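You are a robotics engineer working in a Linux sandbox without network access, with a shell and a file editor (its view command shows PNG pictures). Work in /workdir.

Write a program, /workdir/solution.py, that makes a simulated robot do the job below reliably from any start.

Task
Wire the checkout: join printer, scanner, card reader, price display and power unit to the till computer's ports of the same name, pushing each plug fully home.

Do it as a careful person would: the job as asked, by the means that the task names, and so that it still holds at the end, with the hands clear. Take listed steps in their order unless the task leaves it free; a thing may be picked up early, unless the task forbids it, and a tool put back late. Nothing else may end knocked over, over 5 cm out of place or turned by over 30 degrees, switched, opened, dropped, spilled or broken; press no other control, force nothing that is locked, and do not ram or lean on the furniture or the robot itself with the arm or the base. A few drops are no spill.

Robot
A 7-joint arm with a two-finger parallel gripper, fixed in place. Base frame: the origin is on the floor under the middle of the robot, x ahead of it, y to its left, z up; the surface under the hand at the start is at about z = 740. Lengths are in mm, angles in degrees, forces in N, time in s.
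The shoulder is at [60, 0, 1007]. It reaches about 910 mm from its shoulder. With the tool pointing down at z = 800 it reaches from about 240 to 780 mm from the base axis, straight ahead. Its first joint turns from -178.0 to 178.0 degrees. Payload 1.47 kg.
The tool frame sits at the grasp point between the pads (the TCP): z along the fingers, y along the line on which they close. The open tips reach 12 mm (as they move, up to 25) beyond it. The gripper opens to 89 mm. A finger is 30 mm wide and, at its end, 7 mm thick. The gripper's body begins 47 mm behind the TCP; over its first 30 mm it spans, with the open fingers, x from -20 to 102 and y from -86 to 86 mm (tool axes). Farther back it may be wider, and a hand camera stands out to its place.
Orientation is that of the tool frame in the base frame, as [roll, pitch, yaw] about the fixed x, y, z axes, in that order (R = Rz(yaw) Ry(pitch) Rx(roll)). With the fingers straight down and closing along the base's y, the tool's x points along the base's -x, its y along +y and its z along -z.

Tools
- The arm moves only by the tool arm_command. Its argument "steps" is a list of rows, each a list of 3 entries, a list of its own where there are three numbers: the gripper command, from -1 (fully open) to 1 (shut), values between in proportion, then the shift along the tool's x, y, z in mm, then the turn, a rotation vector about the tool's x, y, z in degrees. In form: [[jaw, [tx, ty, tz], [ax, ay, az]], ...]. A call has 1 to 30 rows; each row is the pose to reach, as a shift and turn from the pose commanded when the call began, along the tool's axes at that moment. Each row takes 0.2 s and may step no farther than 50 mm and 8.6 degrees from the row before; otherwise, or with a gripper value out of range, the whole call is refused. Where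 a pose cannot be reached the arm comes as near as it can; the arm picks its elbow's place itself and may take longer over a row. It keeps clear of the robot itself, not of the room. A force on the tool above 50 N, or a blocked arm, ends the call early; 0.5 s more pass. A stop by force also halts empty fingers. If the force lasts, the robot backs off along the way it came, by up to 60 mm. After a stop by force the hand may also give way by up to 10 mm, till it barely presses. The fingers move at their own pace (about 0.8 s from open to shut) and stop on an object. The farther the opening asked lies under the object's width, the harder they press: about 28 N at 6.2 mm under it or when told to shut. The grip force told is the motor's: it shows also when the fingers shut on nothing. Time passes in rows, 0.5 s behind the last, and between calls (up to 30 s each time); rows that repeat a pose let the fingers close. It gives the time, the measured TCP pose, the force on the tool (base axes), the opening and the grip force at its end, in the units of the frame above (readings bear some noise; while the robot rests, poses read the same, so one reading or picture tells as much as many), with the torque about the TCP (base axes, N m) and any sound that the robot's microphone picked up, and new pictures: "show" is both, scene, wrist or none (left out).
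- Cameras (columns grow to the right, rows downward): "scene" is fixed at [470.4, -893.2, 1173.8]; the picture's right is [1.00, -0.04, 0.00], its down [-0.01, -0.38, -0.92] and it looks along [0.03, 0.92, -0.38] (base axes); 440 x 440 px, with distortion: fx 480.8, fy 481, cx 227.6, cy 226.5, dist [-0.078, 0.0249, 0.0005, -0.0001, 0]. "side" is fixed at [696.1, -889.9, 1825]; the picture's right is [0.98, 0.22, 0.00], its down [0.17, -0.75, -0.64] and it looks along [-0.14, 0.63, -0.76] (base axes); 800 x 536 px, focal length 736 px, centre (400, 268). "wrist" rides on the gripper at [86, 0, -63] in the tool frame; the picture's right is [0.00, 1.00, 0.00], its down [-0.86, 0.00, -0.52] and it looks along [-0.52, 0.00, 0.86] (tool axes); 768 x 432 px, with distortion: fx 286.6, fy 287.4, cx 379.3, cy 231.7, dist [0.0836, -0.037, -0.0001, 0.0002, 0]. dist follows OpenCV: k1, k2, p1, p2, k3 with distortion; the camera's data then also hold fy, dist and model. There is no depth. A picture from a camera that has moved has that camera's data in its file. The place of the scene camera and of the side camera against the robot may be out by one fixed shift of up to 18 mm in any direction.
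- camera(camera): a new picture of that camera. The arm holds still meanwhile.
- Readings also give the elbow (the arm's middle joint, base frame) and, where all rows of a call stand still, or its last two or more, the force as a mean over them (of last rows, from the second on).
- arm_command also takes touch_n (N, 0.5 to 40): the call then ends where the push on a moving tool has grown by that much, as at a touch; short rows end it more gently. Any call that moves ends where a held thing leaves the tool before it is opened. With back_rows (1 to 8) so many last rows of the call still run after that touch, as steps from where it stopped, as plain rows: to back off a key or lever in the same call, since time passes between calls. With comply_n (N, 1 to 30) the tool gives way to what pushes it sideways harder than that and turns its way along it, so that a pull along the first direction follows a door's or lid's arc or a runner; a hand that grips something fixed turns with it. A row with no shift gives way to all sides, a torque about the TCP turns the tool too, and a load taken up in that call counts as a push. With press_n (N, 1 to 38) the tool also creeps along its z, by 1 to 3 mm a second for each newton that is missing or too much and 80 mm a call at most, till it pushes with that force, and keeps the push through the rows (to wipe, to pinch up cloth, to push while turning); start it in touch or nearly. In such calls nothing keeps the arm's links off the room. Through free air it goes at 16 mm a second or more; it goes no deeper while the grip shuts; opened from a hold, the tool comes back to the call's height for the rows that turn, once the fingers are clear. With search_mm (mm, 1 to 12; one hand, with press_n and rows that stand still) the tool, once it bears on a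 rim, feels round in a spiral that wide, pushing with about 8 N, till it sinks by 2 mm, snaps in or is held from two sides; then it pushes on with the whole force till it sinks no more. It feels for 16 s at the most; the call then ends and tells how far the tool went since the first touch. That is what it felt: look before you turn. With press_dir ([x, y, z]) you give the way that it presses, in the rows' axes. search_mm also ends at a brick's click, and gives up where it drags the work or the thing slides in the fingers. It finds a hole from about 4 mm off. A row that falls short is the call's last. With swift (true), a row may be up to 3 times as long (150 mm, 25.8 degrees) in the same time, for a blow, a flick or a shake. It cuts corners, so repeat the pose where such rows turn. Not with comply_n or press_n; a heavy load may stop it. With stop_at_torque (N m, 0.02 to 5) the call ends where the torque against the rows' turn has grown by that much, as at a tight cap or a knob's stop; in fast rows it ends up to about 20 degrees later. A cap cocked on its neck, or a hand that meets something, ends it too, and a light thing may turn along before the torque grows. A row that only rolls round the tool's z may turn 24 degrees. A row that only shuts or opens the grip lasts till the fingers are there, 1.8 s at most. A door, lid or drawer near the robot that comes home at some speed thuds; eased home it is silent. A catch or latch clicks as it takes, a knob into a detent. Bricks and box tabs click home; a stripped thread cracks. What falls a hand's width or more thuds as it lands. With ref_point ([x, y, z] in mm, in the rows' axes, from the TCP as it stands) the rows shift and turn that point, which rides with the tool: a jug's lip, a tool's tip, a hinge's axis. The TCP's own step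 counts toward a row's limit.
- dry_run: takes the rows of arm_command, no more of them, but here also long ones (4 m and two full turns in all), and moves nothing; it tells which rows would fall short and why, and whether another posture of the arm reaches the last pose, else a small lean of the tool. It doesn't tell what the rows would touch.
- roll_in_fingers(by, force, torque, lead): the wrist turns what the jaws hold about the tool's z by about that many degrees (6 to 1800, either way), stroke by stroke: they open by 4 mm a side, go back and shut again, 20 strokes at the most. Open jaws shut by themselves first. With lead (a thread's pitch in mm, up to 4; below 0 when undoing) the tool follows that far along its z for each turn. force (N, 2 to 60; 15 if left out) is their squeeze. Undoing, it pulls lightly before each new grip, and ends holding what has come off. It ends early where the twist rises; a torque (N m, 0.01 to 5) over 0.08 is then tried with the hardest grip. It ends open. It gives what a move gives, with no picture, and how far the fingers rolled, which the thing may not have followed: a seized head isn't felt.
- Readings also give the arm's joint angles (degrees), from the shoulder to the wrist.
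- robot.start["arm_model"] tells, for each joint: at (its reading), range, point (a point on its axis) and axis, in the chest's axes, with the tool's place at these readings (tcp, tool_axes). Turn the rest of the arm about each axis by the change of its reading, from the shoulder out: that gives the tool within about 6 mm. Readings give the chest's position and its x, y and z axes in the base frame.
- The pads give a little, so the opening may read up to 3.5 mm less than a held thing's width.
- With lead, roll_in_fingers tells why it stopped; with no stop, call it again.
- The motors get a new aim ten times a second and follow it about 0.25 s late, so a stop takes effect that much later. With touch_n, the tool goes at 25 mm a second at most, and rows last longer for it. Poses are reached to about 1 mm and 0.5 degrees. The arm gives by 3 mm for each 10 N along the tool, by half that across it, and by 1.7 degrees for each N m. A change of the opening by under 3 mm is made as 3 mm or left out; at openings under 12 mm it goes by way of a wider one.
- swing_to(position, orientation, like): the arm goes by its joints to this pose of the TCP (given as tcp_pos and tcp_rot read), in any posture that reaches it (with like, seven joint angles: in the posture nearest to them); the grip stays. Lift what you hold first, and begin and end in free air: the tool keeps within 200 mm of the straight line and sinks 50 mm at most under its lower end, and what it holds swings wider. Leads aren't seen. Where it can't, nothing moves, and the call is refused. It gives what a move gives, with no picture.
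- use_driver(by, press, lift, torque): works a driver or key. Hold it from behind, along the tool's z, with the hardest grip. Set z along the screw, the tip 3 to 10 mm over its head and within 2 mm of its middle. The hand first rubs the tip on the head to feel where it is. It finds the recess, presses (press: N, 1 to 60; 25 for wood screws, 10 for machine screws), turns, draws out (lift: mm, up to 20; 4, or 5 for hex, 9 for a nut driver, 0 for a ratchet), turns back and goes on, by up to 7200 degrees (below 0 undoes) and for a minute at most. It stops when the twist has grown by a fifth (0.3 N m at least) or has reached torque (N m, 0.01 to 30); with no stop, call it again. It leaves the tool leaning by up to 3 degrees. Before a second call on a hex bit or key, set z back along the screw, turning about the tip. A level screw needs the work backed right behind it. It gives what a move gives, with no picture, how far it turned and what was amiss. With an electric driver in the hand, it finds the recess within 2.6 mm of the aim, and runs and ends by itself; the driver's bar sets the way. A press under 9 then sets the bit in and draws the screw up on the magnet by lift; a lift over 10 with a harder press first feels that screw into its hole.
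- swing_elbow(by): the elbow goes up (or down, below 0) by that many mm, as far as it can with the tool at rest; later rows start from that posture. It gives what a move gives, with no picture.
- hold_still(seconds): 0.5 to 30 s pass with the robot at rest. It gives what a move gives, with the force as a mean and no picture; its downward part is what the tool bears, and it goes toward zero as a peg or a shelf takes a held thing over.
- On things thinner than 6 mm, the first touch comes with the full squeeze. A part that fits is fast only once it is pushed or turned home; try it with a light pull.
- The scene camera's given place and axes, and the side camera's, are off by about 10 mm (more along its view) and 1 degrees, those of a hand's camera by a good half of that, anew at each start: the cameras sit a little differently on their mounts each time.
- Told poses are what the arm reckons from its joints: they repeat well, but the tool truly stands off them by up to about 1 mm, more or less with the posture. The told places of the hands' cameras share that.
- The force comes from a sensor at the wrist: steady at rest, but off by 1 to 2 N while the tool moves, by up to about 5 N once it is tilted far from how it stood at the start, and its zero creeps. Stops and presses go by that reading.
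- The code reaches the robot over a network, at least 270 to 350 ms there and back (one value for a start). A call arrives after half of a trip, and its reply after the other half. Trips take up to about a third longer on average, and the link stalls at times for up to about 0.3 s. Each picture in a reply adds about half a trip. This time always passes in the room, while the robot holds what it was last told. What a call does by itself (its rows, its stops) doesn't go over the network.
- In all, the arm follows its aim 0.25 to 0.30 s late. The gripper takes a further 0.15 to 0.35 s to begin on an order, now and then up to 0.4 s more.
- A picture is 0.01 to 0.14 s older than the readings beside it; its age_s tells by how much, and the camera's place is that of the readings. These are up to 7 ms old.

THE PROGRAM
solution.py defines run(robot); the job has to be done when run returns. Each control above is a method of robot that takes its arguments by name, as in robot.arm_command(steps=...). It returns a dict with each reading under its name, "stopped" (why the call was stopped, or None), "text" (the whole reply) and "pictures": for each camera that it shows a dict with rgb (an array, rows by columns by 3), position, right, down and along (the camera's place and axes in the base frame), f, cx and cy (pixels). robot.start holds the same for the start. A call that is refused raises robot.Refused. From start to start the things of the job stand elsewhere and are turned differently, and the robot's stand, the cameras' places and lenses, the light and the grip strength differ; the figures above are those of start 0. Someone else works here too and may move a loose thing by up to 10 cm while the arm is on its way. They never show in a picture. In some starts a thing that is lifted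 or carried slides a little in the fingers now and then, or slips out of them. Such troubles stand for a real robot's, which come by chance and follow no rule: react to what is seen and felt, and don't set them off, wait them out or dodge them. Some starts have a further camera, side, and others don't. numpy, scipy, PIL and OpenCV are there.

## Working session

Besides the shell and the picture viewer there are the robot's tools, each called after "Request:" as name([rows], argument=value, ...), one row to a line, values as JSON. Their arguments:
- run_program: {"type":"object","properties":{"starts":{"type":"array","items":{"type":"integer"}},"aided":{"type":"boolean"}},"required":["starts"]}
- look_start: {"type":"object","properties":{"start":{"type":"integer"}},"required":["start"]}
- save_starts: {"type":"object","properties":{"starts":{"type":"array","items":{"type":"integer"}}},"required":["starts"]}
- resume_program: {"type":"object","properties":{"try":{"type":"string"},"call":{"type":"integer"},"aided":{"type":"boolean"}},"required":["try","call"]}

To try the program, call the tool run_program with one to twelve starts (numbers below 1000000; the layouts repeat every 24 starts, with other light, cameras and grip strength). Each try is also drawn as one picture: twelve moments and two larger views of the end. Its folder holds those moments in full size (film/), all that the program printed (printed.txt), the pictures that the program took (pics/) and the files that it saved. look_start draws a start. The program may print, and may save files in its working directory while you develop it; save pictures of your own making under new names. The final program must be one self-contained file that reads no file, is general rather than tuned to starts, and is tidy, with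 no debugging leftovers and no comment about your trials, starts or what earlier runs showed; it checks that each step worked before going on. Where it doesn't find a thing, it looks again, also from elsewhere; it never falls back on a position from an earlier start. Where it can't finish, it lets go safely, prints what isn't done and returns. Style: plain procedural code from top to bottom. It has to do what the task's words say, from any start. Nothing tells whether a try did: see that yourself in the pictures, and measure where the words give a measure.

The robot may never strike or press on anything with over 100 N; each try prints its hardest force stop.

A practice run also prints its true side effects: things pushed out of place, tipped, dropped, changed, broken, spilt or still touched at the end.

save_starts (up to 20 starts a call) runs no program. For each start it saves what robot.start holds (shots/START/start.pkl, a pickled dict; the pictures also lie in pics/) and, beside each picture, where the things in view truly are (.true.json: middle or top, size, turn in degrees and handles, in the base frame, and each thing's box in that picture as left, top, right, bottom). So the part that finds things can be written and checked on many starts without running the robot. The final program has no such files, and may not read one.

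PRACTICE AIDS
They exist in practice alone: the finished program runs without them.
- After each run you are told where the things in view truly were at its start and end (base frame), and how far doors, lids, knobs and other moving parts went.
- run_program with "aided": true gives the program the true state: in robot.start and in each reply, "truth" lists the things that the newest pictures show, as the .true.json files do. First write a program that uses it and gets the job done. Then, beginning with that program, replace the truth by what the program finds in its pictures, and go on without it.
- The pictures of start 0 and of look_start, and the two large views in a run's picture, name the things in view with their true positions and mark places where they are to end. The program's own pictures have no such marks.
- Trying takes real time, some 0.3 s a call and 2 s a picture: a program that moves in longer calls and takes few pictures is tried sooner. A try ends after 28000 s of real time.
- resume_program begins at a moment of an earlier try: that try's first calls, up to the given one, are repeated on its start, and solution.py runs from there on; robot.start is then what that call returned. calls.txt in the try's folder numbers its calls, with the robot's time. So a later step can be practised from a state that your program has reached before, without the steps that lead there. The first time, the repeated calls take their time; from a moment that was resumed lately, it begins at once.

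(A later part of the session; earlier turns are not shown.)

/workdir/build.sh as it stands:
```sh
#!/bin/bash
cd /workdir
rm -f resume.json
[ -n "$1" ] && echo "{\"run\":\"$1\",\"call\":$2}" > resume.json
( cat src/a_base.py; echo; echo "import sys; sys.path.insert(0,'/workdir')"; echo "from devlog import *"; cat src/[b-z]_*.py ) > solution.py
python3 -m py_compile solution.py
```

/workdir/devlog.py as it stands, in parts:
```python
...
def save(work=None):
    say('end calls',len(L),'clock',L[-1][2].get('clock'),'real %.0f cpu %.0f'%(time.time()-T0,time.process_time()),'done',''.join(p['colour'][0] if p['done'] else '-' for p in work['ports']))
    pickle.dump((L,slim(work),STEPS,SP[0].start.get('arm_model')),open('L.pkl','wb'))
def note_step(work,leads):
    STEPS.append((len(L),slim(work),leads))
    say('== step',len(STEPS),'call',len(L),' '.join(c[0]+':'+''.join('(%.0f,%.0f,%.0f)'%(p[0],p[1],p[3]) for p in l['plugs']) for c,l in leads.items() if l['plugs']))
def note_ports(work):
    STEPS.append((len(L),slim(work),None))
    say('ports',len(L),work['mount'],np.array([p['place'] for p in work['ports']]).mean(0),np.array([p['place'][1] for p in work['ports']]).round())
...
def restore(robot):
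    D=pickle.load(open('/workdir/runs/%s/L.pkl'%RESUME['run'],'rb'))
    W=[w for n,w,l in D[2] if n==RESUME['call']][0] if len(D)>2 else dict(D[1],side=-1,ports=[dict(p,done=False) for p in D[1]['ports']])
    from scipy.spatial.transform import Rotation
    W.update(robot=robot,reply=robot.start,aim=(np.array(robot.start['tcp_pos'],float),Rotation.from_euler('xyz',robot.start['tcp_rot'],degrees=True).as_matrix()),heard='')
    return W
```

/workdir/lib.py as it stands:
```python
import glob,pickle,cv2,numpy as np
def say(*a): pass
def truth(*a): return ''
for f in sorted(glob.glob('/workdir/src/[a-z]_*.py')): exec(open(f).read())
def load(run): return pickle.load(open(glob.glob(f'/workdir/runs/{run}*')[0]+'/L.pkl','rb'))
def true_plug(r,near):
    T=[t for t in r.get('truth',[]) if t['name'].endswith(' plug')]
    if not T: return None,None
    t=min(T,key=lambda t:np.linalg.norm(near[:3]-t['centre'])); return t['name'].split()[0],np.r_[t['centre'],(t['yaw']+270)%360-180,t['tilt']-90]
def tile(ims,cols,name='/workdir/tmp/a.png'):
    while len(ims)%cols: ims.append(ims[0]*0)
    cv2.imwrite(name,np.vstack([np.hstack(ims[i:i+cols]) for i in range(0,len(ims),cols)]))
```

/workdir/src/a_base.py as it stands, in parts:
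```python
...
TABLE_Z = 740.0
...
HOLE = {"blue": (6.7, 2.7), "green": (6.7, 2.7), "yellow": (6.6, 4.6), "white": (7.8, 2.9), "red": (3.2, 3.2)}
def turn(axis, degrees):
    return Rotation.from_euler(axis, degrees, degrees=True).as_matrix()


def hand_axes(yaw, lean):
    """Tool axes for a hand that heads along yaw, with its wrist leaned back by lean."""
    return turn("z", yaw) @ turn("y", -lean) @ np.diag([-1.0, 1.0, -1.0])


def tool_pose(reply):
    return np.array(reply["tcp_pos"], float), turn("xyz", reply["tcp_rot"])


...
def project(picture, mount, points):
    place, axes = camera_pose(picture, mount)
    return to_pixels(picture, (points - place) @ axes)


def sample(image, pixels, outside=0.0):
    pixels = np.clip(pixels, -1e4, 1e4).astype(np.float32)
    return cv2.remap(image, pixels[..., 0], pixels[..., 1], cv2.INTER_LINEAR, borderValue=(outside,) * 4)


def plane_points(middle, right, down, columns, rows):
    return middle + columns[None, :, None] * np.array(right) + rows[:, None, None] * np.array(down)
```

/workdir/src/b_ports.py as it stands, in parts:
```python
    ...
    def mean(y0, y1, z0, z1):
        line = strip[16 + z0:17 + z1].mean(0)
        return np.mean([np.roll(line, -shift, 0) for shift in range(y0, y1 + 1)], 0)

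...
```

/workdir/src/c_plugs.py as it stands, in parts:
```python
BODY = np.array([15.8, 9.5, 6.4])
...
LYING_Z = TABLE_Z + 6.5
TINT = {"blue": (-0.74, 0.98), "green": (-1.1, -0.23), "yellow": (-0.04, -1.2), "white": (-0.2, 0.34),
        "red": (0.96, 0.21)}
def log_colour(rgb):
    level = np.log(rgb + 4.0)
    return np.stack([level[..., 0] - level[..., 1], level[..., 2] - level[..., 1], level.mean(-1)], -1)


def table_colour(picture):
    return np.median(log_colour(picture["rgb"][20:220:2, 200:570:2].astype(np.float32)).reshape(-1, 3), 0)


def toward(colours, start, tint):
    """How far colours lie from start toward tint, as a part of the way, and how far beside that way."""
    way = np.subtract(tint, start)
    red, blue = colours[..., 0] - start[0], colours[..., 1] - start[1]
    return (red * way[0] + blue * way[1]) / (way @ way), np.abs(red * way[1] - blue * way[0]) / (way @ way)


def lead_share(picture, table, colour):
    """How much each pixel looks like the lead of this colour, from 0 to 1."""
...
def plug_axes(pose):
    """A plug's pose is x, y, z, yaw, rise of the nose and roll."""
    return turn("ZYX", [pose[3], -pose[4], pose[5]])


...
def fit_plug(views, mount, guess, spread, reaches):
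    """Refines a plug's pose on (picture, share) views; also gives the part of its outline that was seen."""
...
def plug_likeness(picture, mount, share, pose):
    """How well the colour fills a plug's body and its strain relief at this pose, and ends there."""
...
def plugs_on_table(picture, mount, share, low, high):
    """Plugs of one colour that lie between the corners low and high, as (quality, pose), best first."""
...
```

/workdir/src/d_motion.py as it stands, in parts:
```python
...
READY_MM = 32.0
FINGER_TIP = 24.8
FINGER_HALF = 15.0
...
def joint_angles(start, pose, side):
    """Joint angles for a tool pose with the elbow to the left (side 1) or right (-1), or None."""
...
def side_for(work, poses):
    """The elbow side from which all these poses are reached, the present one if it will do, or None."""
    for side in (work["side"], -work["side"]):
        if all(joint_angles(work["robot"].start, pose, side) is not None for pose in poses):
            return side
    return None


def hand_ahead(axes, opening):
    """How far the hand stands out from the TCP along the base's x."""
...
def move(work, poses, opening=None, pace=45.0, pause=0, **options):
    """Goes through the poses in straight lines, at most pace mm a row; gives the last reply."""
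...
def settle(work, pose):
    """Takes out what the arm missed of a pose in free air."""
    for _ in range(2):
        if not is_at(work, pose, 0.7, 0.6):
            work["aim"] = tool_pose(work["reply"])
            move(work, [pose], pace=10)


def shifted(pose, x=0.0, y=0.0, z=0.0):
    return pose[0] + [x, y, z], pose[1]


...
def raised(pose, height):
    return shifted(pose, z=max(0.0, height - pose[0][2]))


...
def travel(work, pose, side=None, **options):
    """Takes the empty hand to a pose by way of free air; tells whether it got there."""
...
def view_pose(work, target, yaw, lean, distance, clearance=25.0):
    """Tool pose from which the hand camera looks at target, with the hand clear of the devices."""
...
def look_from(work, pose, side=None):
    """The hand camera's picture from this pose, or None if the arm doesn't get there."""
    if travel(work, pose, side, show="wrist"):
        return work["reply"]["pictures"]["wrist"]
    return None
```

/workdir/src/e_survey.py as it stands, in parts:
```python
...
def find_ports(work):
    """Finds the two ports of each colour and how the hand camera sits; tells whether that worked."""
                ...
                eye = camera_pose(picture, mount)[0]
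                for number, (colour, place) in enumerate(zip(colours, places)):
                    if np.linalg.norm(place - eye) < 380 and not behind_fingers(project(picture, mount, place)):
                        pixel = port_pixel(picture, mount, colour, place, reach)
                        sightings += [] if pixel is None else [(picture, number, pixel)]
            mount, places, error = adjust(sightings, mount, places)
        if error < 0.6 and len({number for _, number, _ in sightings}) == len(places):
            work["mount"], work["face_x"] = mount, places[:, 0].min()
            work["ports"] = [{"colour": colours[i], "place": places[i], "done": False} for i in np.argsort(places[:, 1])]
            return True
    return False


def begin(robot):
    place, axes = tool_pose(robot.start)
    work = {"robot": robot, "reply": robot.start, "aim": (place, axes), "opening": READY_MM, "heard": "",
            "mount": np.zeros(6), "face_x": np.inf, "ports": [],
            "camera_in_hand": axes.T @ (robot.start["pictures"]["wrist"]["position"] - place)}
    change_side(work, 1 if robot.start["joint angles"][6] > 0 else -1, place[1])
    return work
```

View /workdir/tmp/b.png

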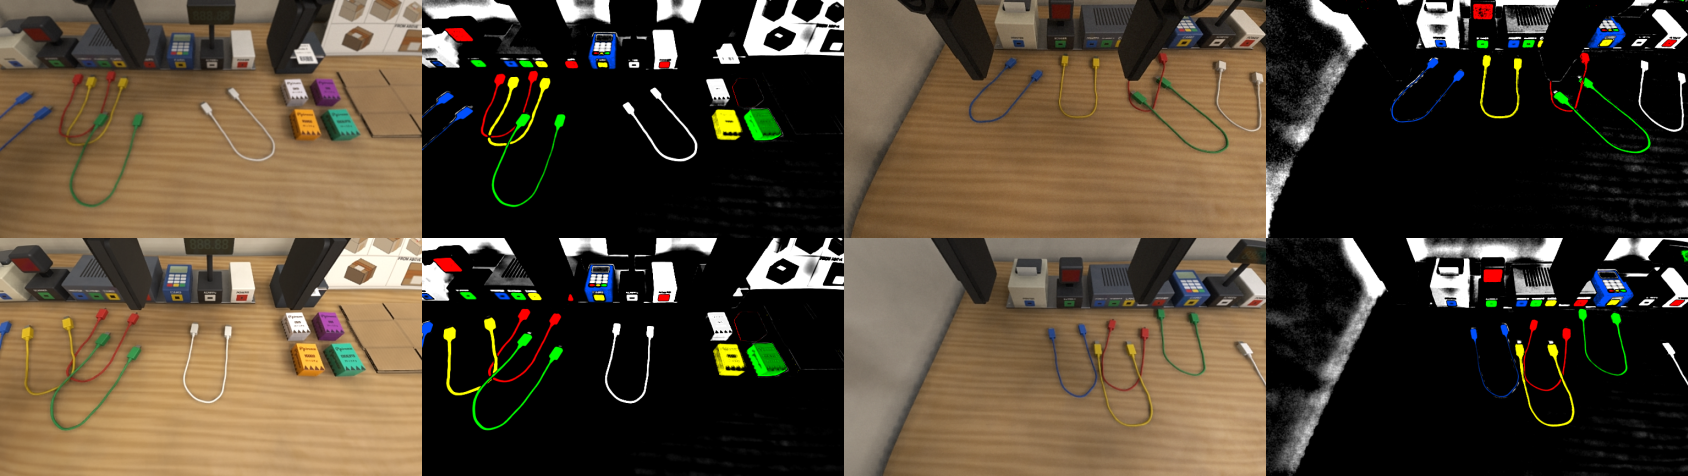

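```bash
cd /workdir && cat > src/f_table.py <<'EOF'


CELL = 2.0
LOOP_DEPTH = 215.0


def seat_of(port, out=0.0):
    """Middle of a plug that is home in this port, or that much further out."""
    return port["place"] - [BODY[0] + out, 0, 0]


def ports_of(work, colour):
    return [port for port in work["ports"] if port["colour"] == colour]


def open_ports(work, colour):
    return [port for port in ports_of(work, colour) if not port["done"]]


def share_in(work, picture, colour):
    return lead_share(picture, work["table_colour"], colour)


def look_down(work, eye):
    """A picture of the table from a camera at eye, or None."""
    for yaw in (0, 12, 24, 36):
        axes = hand_axes(work["side"] * yaw, -1)
        pose = eye - axes @ work["camera_in_hand"], axes
        if side_for(work, [pose]) == work["side"]:
            break
    return look_from(work, pose)


def cord_points(work, picture, colour, low, high):
    """Points of the table between the corners low and high on which something of this lead's colour lies."""
    points = plane_points(np.array([0, 0, TABLE_Z + 3]), [0, 1, 0], [1, 0, 0],
                          np.arange(low[1], high[1], CELL), np.arange(low[0], high[0], CELL))
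    image = cv2.GaussianBlur(picture["rgb"].astype(np.float32), (0, 0), 0.6)
    rgb = sample(image, project(picture, work["mount"], points))
    colours = log_colour(rgb) - work["table_colour"]
    lighter = colours[..., 2] - cv2.blur(colours[..., 2], (21, 21))
    along, aside = toward(colours, (0, 0), TINT[colour])
    covered = (along > (0.55 if colour == "white" else 0.25)) & (aside < 0.38 * along) & (rgb.min(-1) > 0)
    if colour in ("white", "blue"):
        covered &= lighter > 0.1 if colour == "white" else (lighter < 0) | (along > 0.6)
    return points[covered][:, :2]


def longest_run(points):
    """Those of the points that hang together like a lead: long, thin and broken by short gaps only."""
    if len(points) < 20:
        return points[:0]
    cells = tuple(np.round((points - points.min(0)) / CELL).astype(int).T + 10)
    image = np.zeros(np.max(cells, 1) + 11, np.float32)
    image[cells] = 1
    image[cv2.dilate(cv2.blur(image, (25, 25)), np.ones((45, 45))) > 0.6] = 0
    image[cv2.blur(image, (5, 5)) < 0.14] = 0
    _, labels, boxes, _ = cv2.connectedComponentsWithStats(cv2.dilate(image.astype(np.uint8), np.ones((13, 13))))
    lengths = np.hypot(boxes[:, 2], boxes[:, 3]) * (np.arange(len(boxes)) > 0)
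    return points[(lengths[labels[cells]] > max(0.6 * lengths.max(), 30)) & (image[cells] > 0)]


def loose_plugs(work, picture, colour, low, high):
    """Plugs of this colour that the picture shows on the table, as (quality, pose)."""
    seats = [project(picture, work["mount"], seat_of(port)) for port in ports_of(work, colour) if port["done"]]
    return [(quality, pose) for quality, pose in plugs_on_table(picture, work["mount"], share_in(work, picture, colour), low, high)
            if quality > 1.5 and all(np.linalg.norm(project(picture, work["mount"], pose[:3]) - seat) > 9 for seat in seats)]


def look_at_table(work, aside):
    """For each lead, the points that it covers and its loose plugs from right to left."""
    right, left = work["ports"][0]["place"][1] - 110, work["ports"][-1]["place"][1] + 170
    middle, front = (right + left) / 2 - 20, work["face_x"] - 12
    cords = {colour: [np.zeros((0, 2))] for colour in HOLE}
    found = {colour: [] for colour in HOLE}
    halves = [(middle - 210, right, middle), (middle + 210, middle, left)]
    for y, low, high in sorted(halves, key=lambda half: abs(half[0] - work["aim"][0][1])):
        picture = look_down(work, np.array([front - 318 + 0.7 * abs(aside), y + aside, TABLE_Z + 420 - abs(aside)]))
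        if picture is None:
            continue
        work.setdefault("table_colour", table_colour(picture))
        for colour in HOLE:
            cords[colour].append(cord_points(work, picture, colour, (230, low), (front, high)))
            if open_ports(work, colour):
                found[colour] += loose_plugs(work, picture, colour, (260, max(right, low - 80)), (front, min(left, high + 80)))
    leads = {}
    for colour in HOLE:
        plugs = []
        for _, pose in sorted(found[colour], key=lambda plug: -plug[0]):
            if len(plugs) < len(open_ports(work, colour)) and all(np.linalg.norm(pose[:2] - other[:2]) > 18 for other in plugs):
                plugs.append(pose)
        leads[colour] = {"cord": longest_run(np.vstack(cords[colour])), "plugs": sorted(plugs, key=lambda pose: pose[1])}
    return leads


def clutter(leads, colour):
    """A search tree of the points that the other leads cover."""
    others = [lead for name, lead in leads.items() if name != colour]
    noses = [plug[:2] + (BODY[0] + 9) * plug_axes(plug)[:2, 0] for lead in others for plug in lead["plugs"]]
    return cKDTree(np.vstack([np.zeros(2)] + noses + [lead["cord"] for lead in others]))
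EOF
cat > src/g_hand.py <<'EOF'


NOSE = {"blue": 9.0, "green": 9.0, "yellow": 13.0, "white": 9.0, "red": 10.0}


def grip_pose(plug, lean, back=0.0, gap=1.5):
    """Tool pose that takes a plug by its sides, with the fingers behind its front and gap above its underside."""
    sine, cosine = np.sin(np.radians(lean)), np.cos(np.radians(lean))
    ahead = BODY[0] - 4 - back - FINGER_TIP * sine - FINGER_HALF * cosine
    place = plug[:3] + ahead * turn("z", plug[3])[:, 0]
    place[2] = max(TABLE_Z + gap, plug[2] - BODY[2] + 1) + FINGER_TIP * cosine + FINGER_HALF * sine
    return place, hand_axes(plug[3], lean)


def hold_of(tool, plug):
    """How a plug sits in the hand: its middle in the tool's axes, and the hand's lean against it."""
    nose = tool[1].T @ plug_axes(plug)[:, 0]
    return tool[1].T @ (plug[:3] - tool[0]), np.degrees(np.arctan2(nose[2], -nose[0]))


def tool_for(hold, middle, yaw=0.0):
    """Tool pose that brings the held plug level to this place."""
    axes = hand_axes(yaw, hold[1])
    return middle - axes @ hold[0], axes


def held_plug(work, hold):
    place, axes = tool_pose(work["reply"])
    yaw, drop, roll = Rotation.from_matrix(axes @ hand_axes(0, hold[1]).T).as_euler("ZYX", degrees=True)
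    return np.r_[place + axes @ hold[0], yaw, -drop, roll]


def is_holding(work):
    return 17 < work["reply"]["grip_width"] < 21


def room_ahead(work, pose):
    return work["face_x"] - pose[0][0] - hand_ahead(pose[1], READY_MM)


def measure_hold(work, colour, hold):
    """The hold as the newest picture shows it, allowing for a plug that has slid or tipped in the fingers."""
    picture = work["reply"]["pictures"]["wrist"]
    views = [(picture, share_in(work, picture, colour))]
    fits = []
    for tip, sink, forward in ((0, 0, 0), (0, 3, 0), (0, 0, 4), (0, 0, -4), (12, 3, 0), (24, 5, 0), (-12, 0, 0)):
        guess = held_plug(work, (hold[0] + [-forward, 0, sink], hold[1] - tip))
        plug, seen = fit_plug(views, work["mount"], guess, np.array([3, 3, 3, 0.2, 6, 0.2]), (6, 3, 1.5))
        fits.append((seen + (0.12 if not fits else 0), plug))
    say('  fits', np.array([fit[0] for fit in fits]) * 100)
    return hold_of(tool_pose(work["reply"]), max(fits, key=lambda fit: fit[0])[1])


def carry_path(work, hold, plug, middle, yaw):
    """Tool poses that bring a held plug in an arc over the other leads to middle."""
    way = middle - plug[:3]
    arc = np.clip(0.4 * np.linalg.norm(way[:2]) - 30, 0, 80)
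    swing = (yaw - plug[3] + 180) % 360 - 180
    path = []
    for part in np.linspace(0.04, 1, 9):
        place = plug[:3] + way * part
        place[2] = max(middle[2], LYING_Z + 45) + arc * np.sqrt(4 * part * (1 - part))
        pose = tool_for(hold, place, plug[3] + swing * min(1, 1.25 * part))
        path.append(shifted(pose, x=min(0, room_ahead(work, pose) - 4)))
    return path


def plan_grip(work, plug, middle, yaw, port=None):
    """Lean, setback and elbow side with which a plug is taken and brought to middle, or None."""
    for lean in (15, 20, 25, 30, 8):
        back = next((back for back in (0, 4, 8) if room_ahead(work, grip_pose(plug, lean, back)) > 2), None)
        if back is None:
            continue
        grip = grip_pose(plug, lean, back)
        hold = hold_of(grip, plug)
        poses = [tool_for(hold, seat_of(port, -6))] if port else []
        side = side_for(work, poses + [grip] + carry_path(work, hold, plug, middle, yaw)[::2])
        if side:
            return lean, back, side
    return None


def let_go(work):
    """Opens the hand with no push left on it, draws it up and looks."""
    if np.linalg.norm(work["reply"]["contact_force"]) > 3:
        move(work, [tool_pose(work["reply"])])
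    move(work, [work["aim"]], READY_MM)
    move(work, [shifted(work["aim"], x=-3, z=20), shifted(work["aim"], x=-8, z=45)], pace=15, show="wrist")
    return work["reply"].get("pictures", {}).get("wrist")


def cords_beside(work, picture, colour, plug):
    """Whether another lead lies where the fingers come down beside this plug."""
    points = np.vstack([cord_points(work, picture, other, plug[:2] - 40, plug[:2] + 40) for other in HOLE if other != colour])
    along, aside = ((points - plug[:2]) @ plug_axes(plug)[:2, :2]).T
    return np.sum((-22 < along) & (along < 4) & (13 < np.abs(aside)) & (np.abs(aside) < 25)) > 5


def take_plug(work, colour, plug, lean, back, side):
    """Takes a plug after a last look at it; gives its pose and the hold, or None."""
    picture = look_from(work, shifted(grip_pose(plug, lean, back), z=40), side)
    if picture is None:
        return None
    share = share_in(work, picture, colour)
    plug, seen = fit_plug([(picture, share)], work["mount"], plug, np.array([6, 6, 1, 10, 3, 2]), (12, 6, 3, 1.5))
    grip = grip_pose(plug, lean, back, 4.5 if cords_beside(work, picture, colour, plug) else 1.5)
    say('  hover', plug, seen, plug_likeness(picture, work["mount"], share, plug), grip[0][2])
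    if seen < 0.4 or plug_likeness(picture, work["mount"], share, plug) < 0.6 or room_ahead(work, grip) < 0:
        return None
    move(work, [shifted(grip, z=16)], pace=15)
    move(work, [grip], pace=5, touch_n=4)
    if work["aim"][0][2] < grip[0][2] + 4:
        move(work, [work["aim"]], 0.0)
    if not is_holding(work):
        say('  no hold', work["reply"]["grip_width"])
        let_go(work)
        return None
    middle, tilt = hold_of(tool_pose(work["reply"]), plug)
    return plug, (middle * [1, 0, 1], tilt)


def put_down(work, hold, middle, yaw):
    pose = tool_for(hold, middle, yaw)
    move(work, [raised(pose, work["aim"][0][2]), shifted(pose, z=15)], pace=20)
    move(work, [shifted(pose, z=0.5)], pace=4, touch_n=3)
    let_go(work)


def push_home(work, port, hold):
    """Brings the held plug into its port and pushes till it snaps in; tells whether it did."""
    nose = NOSE[port["colour"]]
    before = tool_for(hold, seat_of(port, nose + 4))
    move(work, [tool_for(hold, seat_of(port, nose + 12)), before], pace=10)
    settle(work, before)
    work["heard"] = work["heard"].replace("snap", "")
    move(work, [tool_for(hold, seat_of(port, 1))], pace=1.5, touch_n=12)
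    say('  in', seat_of(port) - held_plug(work, hold)[:3], work["reply"]['contact_force'])
    if is_holding(work) and held_plug(work, hold)[0] < seat_of(port, nose - 2.5)[0]:
        move(work, [work["aim"]], pause=2, press_n=11, press_dir=work["aim"][1][0].tolist(), search_mm=5)
    limit = min(24 + 5 * port["tries"], 34)
    port["tries"] += 1
    for _ in range(16):
        push = -work["reply"]["contact_force"][0]
        if "snap" in work["heard"] or not is_holding(work) or push > limit or room_ahead(work, tool_pose(work["reply"])) < -3:
            break
        move(work, [shifted(work["aim"], x=np.clip((12 - push) / 3, 1.4, 4))], pace=1.5)
        say('  push', seat_of(port) - held_plug(work, hold)[:3], work["reply"]['contact_force'])
    return "snap" in work["heard"]


def gap_at(work, picture, port):
    """How far the picture shows a plug standing out from its seat in this port, or None with no plug there."""
    share = share_in(work, picture, port["colour"])
    fits = [fit_plug([(picture, share)], work["mount"], np.r_[seat_of(port, out), 0, 0, 0],
                     np.array([3, 1, 0.3, 2, 1, 1]), (4, 2, 1.5)) for out in (0, 4, 8)]
    plug, seen = max(fits, key=lambda fit: fit[1])
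    likeness = plug_likeness(picture, work["mount"], share, plug)
    say('  gap', port['colour'], seat_of(port)[0] - plug[0], seen, likeness)
    return seat_of(port)[0] - plug[0] if seen > 0.3 and likeness > 0.65 else None
EOF
cat > src/h_job.py <<'EOF'


HOME_GAP = 3.2
NEAREST_MM = 255.0


def above_port(port):
    return seat_of(port, 30) + [0, 0, 32]


def free_spot(work, leads, colour, near):
    """A place close to near where a plug can be put down clear of the other leads."""
    spots = plane_points(np.r_[near[:2], LYING_Z], [0, 1, 0], [1, 0, 0], np.arange(-70, 71, 10.0), np.arange(-120, 41, 10.0))
    spots = spots.reshape(-1, 3)
    merit = np.minimum(clutter(leads, colour).query(spots[:, :2])[0], 35) - 0.15 * np.linalg.norm(spots[:, :2] - near[:2], axis=1)
    merit -= np.maximum(spots[:, 0] - work["face_x"] + 70, 0)
    for port in ports_of(work, colour):
        merit -= port["done"] * np.maximum(np.linalg.norm(spots - port["place"], axis=1) - 340, 0)
    return spots[np.argmax(merit)]


def judge_port(work, port, picture, snapped):
    """Notes from a picture whether the port holds a plug and whether that is home."""
    port["gap"] = gap_at(work, picture, port) if picture else None
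    port["done"] = bool(snapped and port["gap"] is not None and port["gap"] < HOME_GAP)


def plug_in(work, leads, plug, port):
    """One attempt at bringing this plug home in this port."""
    colour = port["colour"]
    middle, yaw = above_port(port), 0.0
    plan = plan_grip(work, plug, middle, yaw, port)
    direct = plan is not None
    if not direct:
        way = middle - plug[:3]
        middle = free_spot(work, leads, colour, plug[:3] + way * min(1, 50 / np.linalg.norm(way)))
        yaw = np.degrees(np.arctan2(middle[1], middle[0]))
        plan = plan_grip(work, plug, middle, yaw)
    say('plan', colour, plug[:4], port['place'][1], direct, plan)
    taken = take_plug(work, colour, plug, *plan) if plan else None
    if taken is None:
        return
    plug, hold = taken
    if port["gap"] is not None:
        move(work, [shifted(work["aim"], x=-20)], pace=3)
        plug, port["gap"] = held_plug(work, hold), None
        work["heard"] = work["heard"].replace("pop", "")
    reply = move(work, carry_path(work, hold, plug, middle, yaw), pace=22, show="wrist")
    if reply["stopped"] or not is_holding(work):
        let_go(work)
        return
    if not direct:
        put_down(work, hold, middle, yaw)
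        return
    now = measure_hold(work, colour, hold)
    say('  hold', hold[0], hold[1], now[0], now[1], held_plug(work, now)[[0, 1, 2, 4]], truth(work, colour, held_plug(work, now)))
    if abs(now[1] - hold[1]) < 9 and room_ahead(work, tool_for(now, seat_of(port))) > -1:
        snapped = push_home(work, port, now)
        if snapped or not is_holding(work):
            judge_port(work, port, let_go(work), snapped)
            return
        move(work, [shifted(work["aim"], x=-30), tool_for(now, middle)], pace=6)
    put_down(work, hold, free_spot(work, leads, colour, seat_of(port, 60)), 0.0)


def cord_grip(work, cord, others, wanted):
    """Tool pose that pinches the cord where it is most wanted and other leads leave room, and the elbow side."""
    merit = wanted + 1.5 * np.minimum(others.query(cord)[0], 32)
    for point in work["missed"]:
        merit[np.linalg.norm(cord - point, axis=1) < 15] -= 30
    for _ in range(min(6, len(cord))):
        distances = np.linalg.norm(cord - cord[np.argmax(merit)], axis=1)
        stretch = cord[distances < 14]
        along = np.linalg.svd(stretch - stretch.mean(0))[2][0]
        yaw = np.degrees(np.arctan2(along[1], along[0]))
        for side in (work["side"], -work["side"]):
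            pose = np.r_[stretch.mean(0), TABLE_Z + FINGER_TIP + 0.3], hand_axes(side * ((side * yaw - 10) % 180 + 10), 0)
            if room_ahead(work, pose) > 10 and joint_angles(work["robot"].start, pose, side) is not None:
                return pose, side
        merit[distances < 20] -= 1000
    return None, None


def drag_cord(work, colour, grip, side, shifts):
    """Pinches a cord at the grip pose, draws it through these shifts from there and lays it down."""
    picture = look_from(work, shifted(grip, z=45), side)
    near = cord_points(work, picture, colour, grip[0][:2] - 12, grip[0][:2] + 13) if picture else []
    if len(near) < 8:
        say('  cord gone')
        return False
    grip = shifted(grip, *(near.mean(0) - grip[0][:2]))
    move(work, [shifted(grip, z=14)], 20.0, pace=15)
    move(work, [grip], pace=5, touch_n=4)
    held = work["aim"][0][2] < grip[0][2] + 2.5 and 1.5 < move(work, [work["aim"]], 0.0)["grip_width"] < 6
    say('  cord', held, work["reply"]["grip_width"])
    if held:
        path = [(0, 0, 10)] + shifts + [(*shifts[-1][:2], 3)]
        move(work, [shifted(grip, *shift) for shift in path], pace=22)
    else:
        work["missed"].append(grip[0][:2])
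    move(work, [work["aim"]], 20.0)
    move(work, [shifted(work["aim"], z=45)])
    return held


def park_lead(work, leads, colour):
    """Draws a loose lead back by its bend, out of the strip where the plugged cords will lie."""
    cord, others = leads[colour]["cord"], clutter(leads, colour)
    grip, side = cord_grip(work, cord, others, cord[:, 0].min() - cord[:, 0])
    if grip is None:
        return False
    back = cord[:, 0].max() - work["face_x"] + LOOP_DEPTH + 25
    follow = 1 - 0.4 * (cord[:, 0] - cord[:, 0].min()) / np.ptp(cord[:, 0])
    goal = np.mean([port["place"][1] for port in ports_of(work, colour)])
    options = []
    for aside in np.arange(-120, 121, 15.0):
        y = grip[0][1] + aside
        ahead = max(-back, max(225, np.sqrt(max(NEAREST_MM ** 2 - y ** 2, 0))) - grip[0][0])
        shift = np.c_[np.full(len(cord), ahead), aside * follow]
        touching = [np.mean(others.query(cord + part * shift)[0] < 22) for part in (0.25, 0.5, 0.75, 1)]
        outside = max(0, work["ports"][0]["place"][1] - y) + max(0, y - work["ports"][-1]["place"][1] - 60)
        cost = sum(touching) + 3 * touching[-1] + 0.001 * abs(aside) + 0.0005 * abs(y - goal) + 0.01 * outside
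        options.append((cost, ahead, aside))
    _, ahead, aside = min(options)
    say('park', colour, grip[0], ahead, aside, side, min(options)[0])
    return drag_cord(work, colour, grip, side, [(ahead / 2, 0.75 * aside, 25), (ahead, aside, 15)])


def tug_end(work, leads, colour, plug):
    """Draws a plug that can't be taken where it lies to a clearer place, by the cord behind it."""
    cord, others = leads[colour]["cord"], clutter(leads, colour)
    if len(cord) < 20:
        return
    plugged = [port["place"][:2] for port in ports_of(work, colour) if port["done"]]
    if plug is None:
        bulk = np.array([len(near) for near in cKDTree(cord).query_ball_point(cord, 12)], float)
        for place in plugged + [seen[:2] for seen in leads[colour]["plugs"]]:
            bulk *= np.linalg.norm(cord - place, axis=1) > 35
        plug = cord[np.argmax(bulk)]
    grip, side = cord_grip(work, cord, others, -np.abs(np.linalg.norm(cord - plug[:2], axis=1) - 80))
    if grip is None:
        return
    trail = (grip[0][:2] - plug[:2]) / np.linalg.norm(grip[0][:2] - plug[:2])
    options = []
    for angle in np.radians(np.arange(0, 360, 20)):
        shift = 65 * np.array([np.cos(angle), np.sin(angle)])
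        place = grip[0][:2] + shift
        cost = 0.3 * shift[0] - 0.4 * shift @ trail - min(others.query(plug[:2] + shift)[0], 35)
        cost += 5 * sum(max(0, np.linalg.norm(place - port) - 270) for port in plugged) + 5 * max(0, 320 - place[0])
        cost += 5 * max(0, 10 - room_ahead(work, shifted(grip, *shift))) + 5 * max(0, work["ports"][0]["place"][1] - 40 - place[1])
        options.append((cost, *shift))
    _, ahead, aside = min(options)
    say('tug', colour, plug[:2], grip[0], ahead, aside)
    drag_cord(work, colour, grip, side, [(ahead / 2, aside / 2, 45), (ahead, aside, 25)])


def in_the_way(work, leads, colour):
    """The loose leads on this lead's way to its ports: those near the devices, and those drawn back."""
    ys = [port["place"][1] for port in ports_of(work, colour)] + [plug[1] for plug in leads[colour]["plugs"]]
    near, behind = [], []
    for other, lead in leads.items():
        crossed = (lead["cord"][:, 1] > min(ys) - 20) & (lead["cord"][:, 1] < max(ys) + 20)
        if other != colour and len(open_ports(work, other)) == 2 and crossed.sum() > 20:
            ahead = crossed & (lead["cord"][:, 0] > work["face_x"] - LOOP_DEPTH)
            (near if ahead.sum() > 20 and work["drags"][other] < 3 else behind).append(other)
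    return near, behind


def next_lead(work, leads):
    """The lead to go on with, and the leads that have to make room for it first."""
    options = []
    for colour in HOLE:
        missing = len(open_ports(work, colour))
        if missing:
            near, behind = in_the_way(work, leads, colour) if missing == 2 else ([], [])
            unseen = missing - len(leads[colour]["plugs"])
            options.append((len(near) + 0.3 * len(behind) + 4 * missing + 0.8 * unseen + 0.6 * work["misses"][colour], colour, near))
    return min(options)[1:]


def next_end(ports, plugs):
    """The plug to take next and its port, so that the two ends neither cross nor lie far apart."""
    if len(ports) == 1:
        return plugs[0], ports[0]
    costs = []
    for first, side in ((0, 1), (1, -1)):
        apart = plugs[1 - first][:3] - seat_of(ports[first])
        costs.append(np.linalg.norm(apart) + 20 * max(0, 55 - side * apart[1]))
    first = int(np.argmin(costs))
    return plugs[first], ports[first]


def check_ports(work):
    """Looks closely at every port that was done, and reopens those whose plug is not home."""
    work["heard"] = ""
    ports = [port for port in work["ports"][::work["side"]] if port["done"]]
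    while ports:
        group = [port for port in ports if abs(port["place"][1] - ports[0]["place"][1]) < 105]
        ports = ports[len(group):]
        for yaw, distance in ((0, 165), (20, 150), (-20, 150)):
            picture = look_from(work, view_pose(work, np.mean([seat_of(port) for port in group], 0), yaw, 12, distance))
            for port in group:
                judge_port(work, port, picture, True)
            group = [port for port in group if not port["done"]]
            if not group:
                break


def next_step(work):
    """Looks at the table and does the one thing that is due: clears the way, or works on one end of a lead."""
    leads = look_at_table(work, (0, 90, -90)[work["stalls"] % 3])
    note_step(work, leads)
    for port in work["ports"]:
        if not port["done"] and port["gap"] is not None:
            plug_in(work, leads, np.r_[seat_of(port, port["gap"]), 0, 0, 0], port)
            port["gap"] = port["gap"] if port["done"] else None
            return
    colour, near = next_lead(work, leads)
    if near:
        blocker = min(near, key=lambda other: leads[other]["cord"][:, 0].min())
        work["drags"][blocker] += 2 if park_lead(work, leads, blocker) else 1
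        return
    ports, plugs = open_ports(work, colour), leads[colour]["plugs"]
    plug, port = next_end(ports, plugs) if len(plugs) == len(ports) else (None, None)
    work["misses"][colour] += 1
    work["stalls"] = work["stalls"] + 1 if port is None else 0
    if work["misses"][colour] % 4 == 3:
        tug_end(work, leads, colour, plug)
    elif port:
        plug_in(work, leads, plug, port)
        work["misses"][colour] *= not port["done"]


def wire_up(work):
    work.update(drags=dict.fromkeys(HOLE, 0), misses=dict.fromkeys(HOLE, 0), stalls=0, missed=[])
    for _ in range(28):
        next_step(work)
        if "pop" in work["heard"] or all(port["done"] for port in work["ports"]):
            check_ports(work)
        if all(port["done"] for port in work["ports"]):
            return


def run(robot):
    robot = Spy(robot)
    work = restore(robot) if RESUME else begin(robot)
    try:
        if RESUME or find_ports(work):
            note_ports(work)
            wire_up(work)
        travel(work, (np.array([450, 0, 1000.0]), hand_axes(work["side"] * 10, 0)))
    finally:
        save(work)
EOF
sed -i 's/"done": False} for i in/"done": False, "gap": None, "tries": 0}\n                             for i in/' src/e_survey.py
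cat > t_map.py <<'EOF'
from lib import *
import sys
L,W,S=load(sys.argv[1])[:3]
ims=[]
for i in [int(a) for a in sys.argv[2:]]:
    n,w,leads=S[i-1]
    pics=[r['pictures']['wrist'] for _,_,r in L[max(0,n-5):n] if 'wrist' in r.get('pictures',{}) and r['pictures']['wrist']['position'][2]>1000][-2:]
    it=iter(pics); w['aim']=(np.array(pics[0]['position']),None)
    import lib; lib.look_down=lambda work,eye: min(pics,key=lambda p:abs(p['position'][1]-eye[1]))
    leads=look_at_table(w,0)
    im=np.zeros((250,520,3),np.uint8); y1=w['ports'][-1]['place'][1]+180
    for c,col in dict(blue=(255,80,0),green=(0,255,0),yellow=(0,255,255),white=(255,255,255),red=(0,0,255)).items():
        q=leads[c]['cord']; im[((715-q[:,0])/2).astype(int),((y1-q[:,1])/2).astype(int)]=col
        for p in leads[c]['plugs']: cv2.circle(im,(int((y1-p[1])/2),int((715-p[0])/2)),13,col,1)
    ims.append(im)
tile(ims,3)
EOF
python3 t_map.py 012 2 5 9 13 15 17; ./build.sh
```

```text
(no output)
```

View /workdir/tmp/a.png

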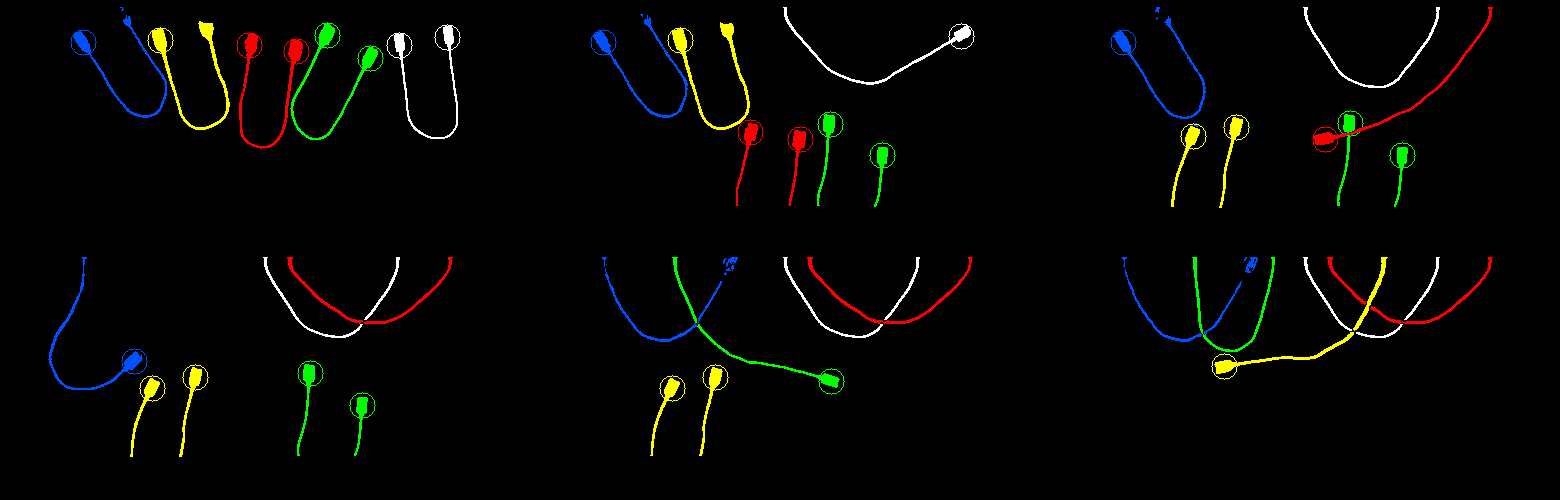

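```bash
cd /workdir && sed -i 's/max(0.6 \* lengths.max(), 30)/max(0.3 * lengths.max(), 30)/' src/f_table.py && ./build.sh
cat > sum.sh <<'EOF'
#!/bin/bash
# short account of runs
for r in "$@"; do d=$(ls -d /workdir/runs/$r*); echo "##### $(basename $d)"; grep -v -e '^  push' -e '^  fits' -e '^  in ' -e '^  hover' -e '^  hold' -e '^  gap' -e 'heard: snap$' -e 'changed by as much' -e '^  cord True' $d/log.txt | sed 's/^== step \([0-9]*\) call \([0-9]*\).*/[\1@\2]/; s/^plan \([a-z]*\) \[\([0-9-]*\)[.0-9]* \([0-9-]*\)[.0-9]* [0-9.]* \([0-9-]*\)[.0-9]*\] \([0-9-]*\)[.0-9]* True (\([0-9]*\), \([0-9]\), \(-*1\))/\1(\2,\3,\4)>\5/' | tr '\n' ' ' | cut -c1-3000; echo; grep -v '^$' $d/printed.txt | tail -8 | cut -c1-200; done
EOF
chmod +x sum.sh
```

```text
(no output)
```

Request:
run_program(starts=[0,6,13,20], aided=true)

```text
start 0: the program ran to its end; ended at 769 s after 274 calls; force stops 0; side effects: none; picture: runs/013_start0/film.png
truly, at the start (base frame, mm): blue lead middle [473.0, 233.0, 743.0]; blue plug middle [599.0, 213.0, 746.0], turned -121.0 degrees; blue plug middle [550.0, 131.0, 746.0], turned -121.0 degrees; green lead middle [409.0, -72.0, 743.0]; green plug middle [528.0, -31.0, 747.0], turned -102.0 degrees; green plug middle [526.0, -127.0, 746.0], turned -92.0 degrees; yellow lead middle [538.0, -3.0, 743.0]; yellow plug middle [660.0, 45.0, 746.0], turned -82.0 degrees; yellow plug middle [657.0, -50.0, 746.0], turned -90.0 degrees; white lead middle [491.0, -415.0, 743.0]; white plug middle [563.0, -310.0, 746.0], turned -57.0 degrees; white plug middle [616.0, -390.0, 746.0], turned -57.0 degrees; red lead middle [559.0, 29.0, 744.0]; red plug middle [671.0, 90.0, 746.0], turned -83.0 degrees; red plug middle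 [684.0, -5.0, 746.0], turned -83.0 degrees; orange gum box middle [508.0, -560.0, 758.0], turned -92.0 degrees
truly, at the end (base frame, mm): blue lead middle [475.0, 228.0, 743.0]; blue plug middle [637.0, 287.0, 746.0], turned -92.0 degrees; blue plug middle [472.0, 62.0, 746.0], turned -152.0 degrees; green lead middle [275.0, -242.0, 743.0]; green plug middle [295.0, -134.0, 746.0], turned -48.0 degrees; green plug middle [416.0, -183.0, 746.0], turned -60.0 degrees; yellow lead middle [326.0, -107.0, 743.0]; yellow plug middle [436.0, -28.0, 746.0], turned -71.0 degrees; yellow plug middle [446.0, -106.0, 746.0], turned -75.0 degrees; white lead middle [349.0, -269.0, 746.0]; white plug middle [456.0, -168.0, 750.0], turned -70.0 degrees; white plug middle [466.0, -314.0, 746.0], turned -74.0 degrees; red lead middle [296.0, -14.0, 744.0]; red plug middle [327.0, 119.0, 746.0], turned -77.0 degrees; red plug middle [460.0, -73.0, 746.0], turned -85.0 degrees

start 6: the program crashed; ended at 712 s after 249 calls; force stops 0; side effects: none; picture: runs/013_start6/film.png
truly, at the start (base frame, mm): blue lead middle [526.0, 327.0, 743.0]; blue plug middle [652.0, 308.0, 746.0], turned -121.0 degrees; blue plug middle [603.0, 225.0, 746.0], turned -121.0 degrees; green lead middle [451.0, -157.0, 743.0]; green plug middle [524.0, -52.0, 747.0], turned -57.0 degrees; green plug middle [577.0, -132.0, 746.0], turned -57.0 degrees; yellow lead middle [541.0, 108.0, 743.0]; yellow plug middle [667.0, 142.0, 746.0], turned -97.0 degrees; yellow plug middle [655.0, 46.0, 746.0], turned -97.0 degrees; white lead middle [509.0, -304.0, 743.0]; white plug middle [637.0, -318.0, 746.0], turned -118.0 degrees; white plug middle [592.0, -402.0, 746.0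], turned -118.0 degrees; red lead middle [567.0, -79.0, 746.0]; red plug middle [688.0, -66.0, 746.0], turned -99.0 degrees; red plug middle [673.0, -161.0, 746.0], turned -99.0 degrees
truly, at the end (base frame, mm): blue lead middle [514.0, 302.0, 743.0]; blue plug middle [638.0, 284.0, 746.0], turned -96.0 degrees; blue plug middle [603.0, 224.0, 746.0], turned -112.0 degrees; green lead middle [518.0, 0.0, 744.0]; green plug middle [636.0, 153.0, 747.0], turned -79.0 degrees; green plug middle [520.0, -210.0, 746.0], turned -166.0 degrees; yellow lead middle [410.0, -70.0, 743.0]; yellow plug middle [453.0, 6.0, 746.0], turned -109.0 degrees; yellow plug middle [573.0, -156.0, 747.0], turned -118.0 degrees; white lead middle [343.0, -313.0, 743.0]; white plug middle [466.0, -254.0, 746.0], turned -96.0 degrees; white plug middle [452.0, -367.0, 746.0], turned -76.0 degrees; red lead middle [543.0, -226.0, 746.0]; red plug middle [641.0, -123.0, 747.0], turned -98.0 degrees; red plug middle [628.0, -395.0, 746.0], turned -125.0 degrees; orange gum box middle [508.0, -560.0, 758.0], turned -92.0 degrees
Traceback (most recent call last):
  File "solution.py", line 1029, in run
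    wire_up(work)
    ~~~~~~~^^^^^^
  File "solution.py", line 1016, in wire_up
    next_step(work)
    ~~~~~~~~~^^^^^^
  File "solution.py", line 1007, in next_step
    tug_end(work, leads, colour, plug)
    ~~~~~~~^^^^^^^^^^^^^^^^^^^^^^^^^^^
  File "solution.py", line 933, in tug_end
    drag_cord(work, colour, grip, side, [(ahead / 2, aside / 2, 45), (ahead, aside, 25)])
    ~~~~~~~~~^^^^^^^^^^^^^^^^^^^^^^^^^^^^^^^^^^^^^^^^^^^^^^^^^^^^^^^^^^^^^^^^^^^^^^^^^^^^
  File "solution.py", line 865, in drag_cord
    picture = look_from(work, shifted(grip, z=45), side)
  File "solution.py", line 428, in look_from
    if travel(work, pose, side, show="wrist"):
       ~~~~~~^^^^^^^^^^^^^^^^^^^^^^^^^^^^^^^^
  File "solution.py", line 411, in travel
    move(work, [corner for corner, before in zip(corners, [work["aim"]] + corners)
    ~~~~^^^^^^^^^^^^^^^^^^^^^^^^^^^^^^^^^^^^^^^^^^^^^^^^^^^^^^^^^^^^^^^^^^^^^^^^^^
  File "solution.py", line 356, in move
    reply = note_reply(work, work["robot"].arm_command(steps=steps, **options, **shown))
                             ~~~~~~~~~~~~~~~~~~~~~~~~~^^^^^^^^^^^^^^^^^^^^^^^^^^^^^^^^^
  File "/workdir/devlog.py", line 11, in g
    r=f(**kw); s.n+=1; L.append((name,kw,r))
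Refused: row 1 steps farther than a row can; nothing moved

start 13: the program ran to its end; ended at 915 s after 337 calls; force stops 0; side effects: none; picture: runs/013_start13/film.png
truly, at the start (base frame, mm): blue lead middle [485.0, 247.0, 743.0]; blue plug middle [582.0, 331.0, 746.0], turned -71.0 degrees; blue plug middle [613.0, 241.0, 746.0], turned -71.0 degrees; green lead middle [440.0, -48.0, 745.0]; green plug middle [574.0, -40.0, 746.0], turned -106.0 degrees; green plug middle [532.0, -132.0, 746.0], turned -107.0 degrees; yellow lead middle [504.0, 62.0, 743.0]; yellow plug middle [595.0, 163.0, 746.0], turned -63.0 degrees; yellow plug middle [628.0, 72.0, 746.0], turned -60.0 degrees; white lead middle [487.0, -317.0, 743.0]; white plug middle [610.0, -281.0, 746.0], turned -96.0 degrees; white plug middle [601.0, -376.0, 746.0], turned -96.0 degrees; red lead middle [538.0, -36.0, 743.0]; red plug middle [664.0, -8.0, 746.0], turned -94.0 degrees; red plug middle [647.0, -100.0, 746.0], turned -101.0 degrees; orange gum box middle [508.0, -560.0, 758.0], turned -92.0 degrees
truly, at the end (base frame, mm): blue lead middle [552.0, 80.0, 748.0]; blue plug middle [450.0, 236.0, 746.0], turned 15.0 degrees; blue plug middle [700.0, -9.0, 749.0], turned -175.0 degrees; green lead middle [530.0, 113.0, 743.0]; green plug middle [649.0, 173.0, 746.0], turned -110.0 degrees; green plug middle [632.0, 36.0, 746.0], turned -73.0 degrees; yellow lead middle [529.0, -127.0, 743.0]; yellow plug middle [637.0, -45.0, 746.0], turned -92.0 degrees; yellow plug middle [637.0, -228.0, 748.0], turned -85.0 degrees; white lead middle [338.0, -337.0, 743.0]; white plug middle [448.0, -233.0, 746.0], turned -67.0 degrees; white plug middle [452.0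, -381.0, 746.0], turned -71.0 degrees; red lead middle [513.0, -253.0, 746.0]; red plug middle [570.0, -121.0, 746.0], turned -83.0 degrees; red plug middle [636.0, -410.0, 747.0], turned -119.0 degrees

start 20: the program ran to its end; ended at 775 s after 282 calls; force stops 0; side effects: none; picture: runs/013_start20/film.png
truly, at the start (base frame, mm): blue lead middle [499.0, 142.0, 743.0]; blue plug middle [608.0, 210.0, 746.0], turned -80.0 degrees; blue plug middle [625.0, 116.0, 746.0], turned -80.0 degrees; green lead middle [561.0, -162.0, 743.0]; green plug middle [687.0, -137.0, 746.0], turned -101.0 degrees; green plug middle [668.0, -231.0, 746.0], turned -101.0 degrees; yellow lead middle [434.0, 23.0, 744.0]; yellow plug middle [555.0, 76.0, 746.0], turned -91.0 degrees; yellow plug middle [555.0, -16.0, 747.0], turned -87.0 degrees; white lead middle [443.0, -378.0, 743.0]; white plug middle [559.0, -324.0, 746.0], turned -87.0 degrees; white plug middle [564.0, -420.0, 746.0], turned -87.0 degrees; red lead middle [514.0, 14.0, 743.0]; red plug middle [644.0, 22.0, 746.0], turned -109.0 degrees; red plug middle [610.0, -69.0, 746.0], turned -105.0 degrees
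truly, at the end (base frame, mm): blue lead middle [298.0, 131.0, 743.0]; blue plug middle [357.0, 234.0, 746.0], turned -79.0 degrees; blue plug middle [457.0, 67.0, 746.0], turned -99.0 degrees; green lead middle [495.0, 20.0, 745.0]; green plug middle [637.0, 153.0, 747.0], turned -87.0 degrees; green plug middle [423.0, -182.0, 746.0], turned 158.0 degrees; yellow lead middle [476.0, -38.0, 743.0]; yellow plug middle [637.0, -35.0, 746.0], turned -91.0 degrees; yellow plug middle [499.0, -161.0, 751.0], turned -145.0 degrees; white lead middle [456.0, -284.0, 748.0]; white plug middle [458.0, -151.0, 748.0], turned -77.0 degrees; white plug middle [634.0, -326.0, 748.0], turned -87.0 degrees; red lead middle [519.0, -183.0, 750.0]; red plug middle [636.0, -121.0, 746.0], turned -124.0 degrees; red plug middle [576.0, -338.0, 746.0], turned -110.0 degrees
```

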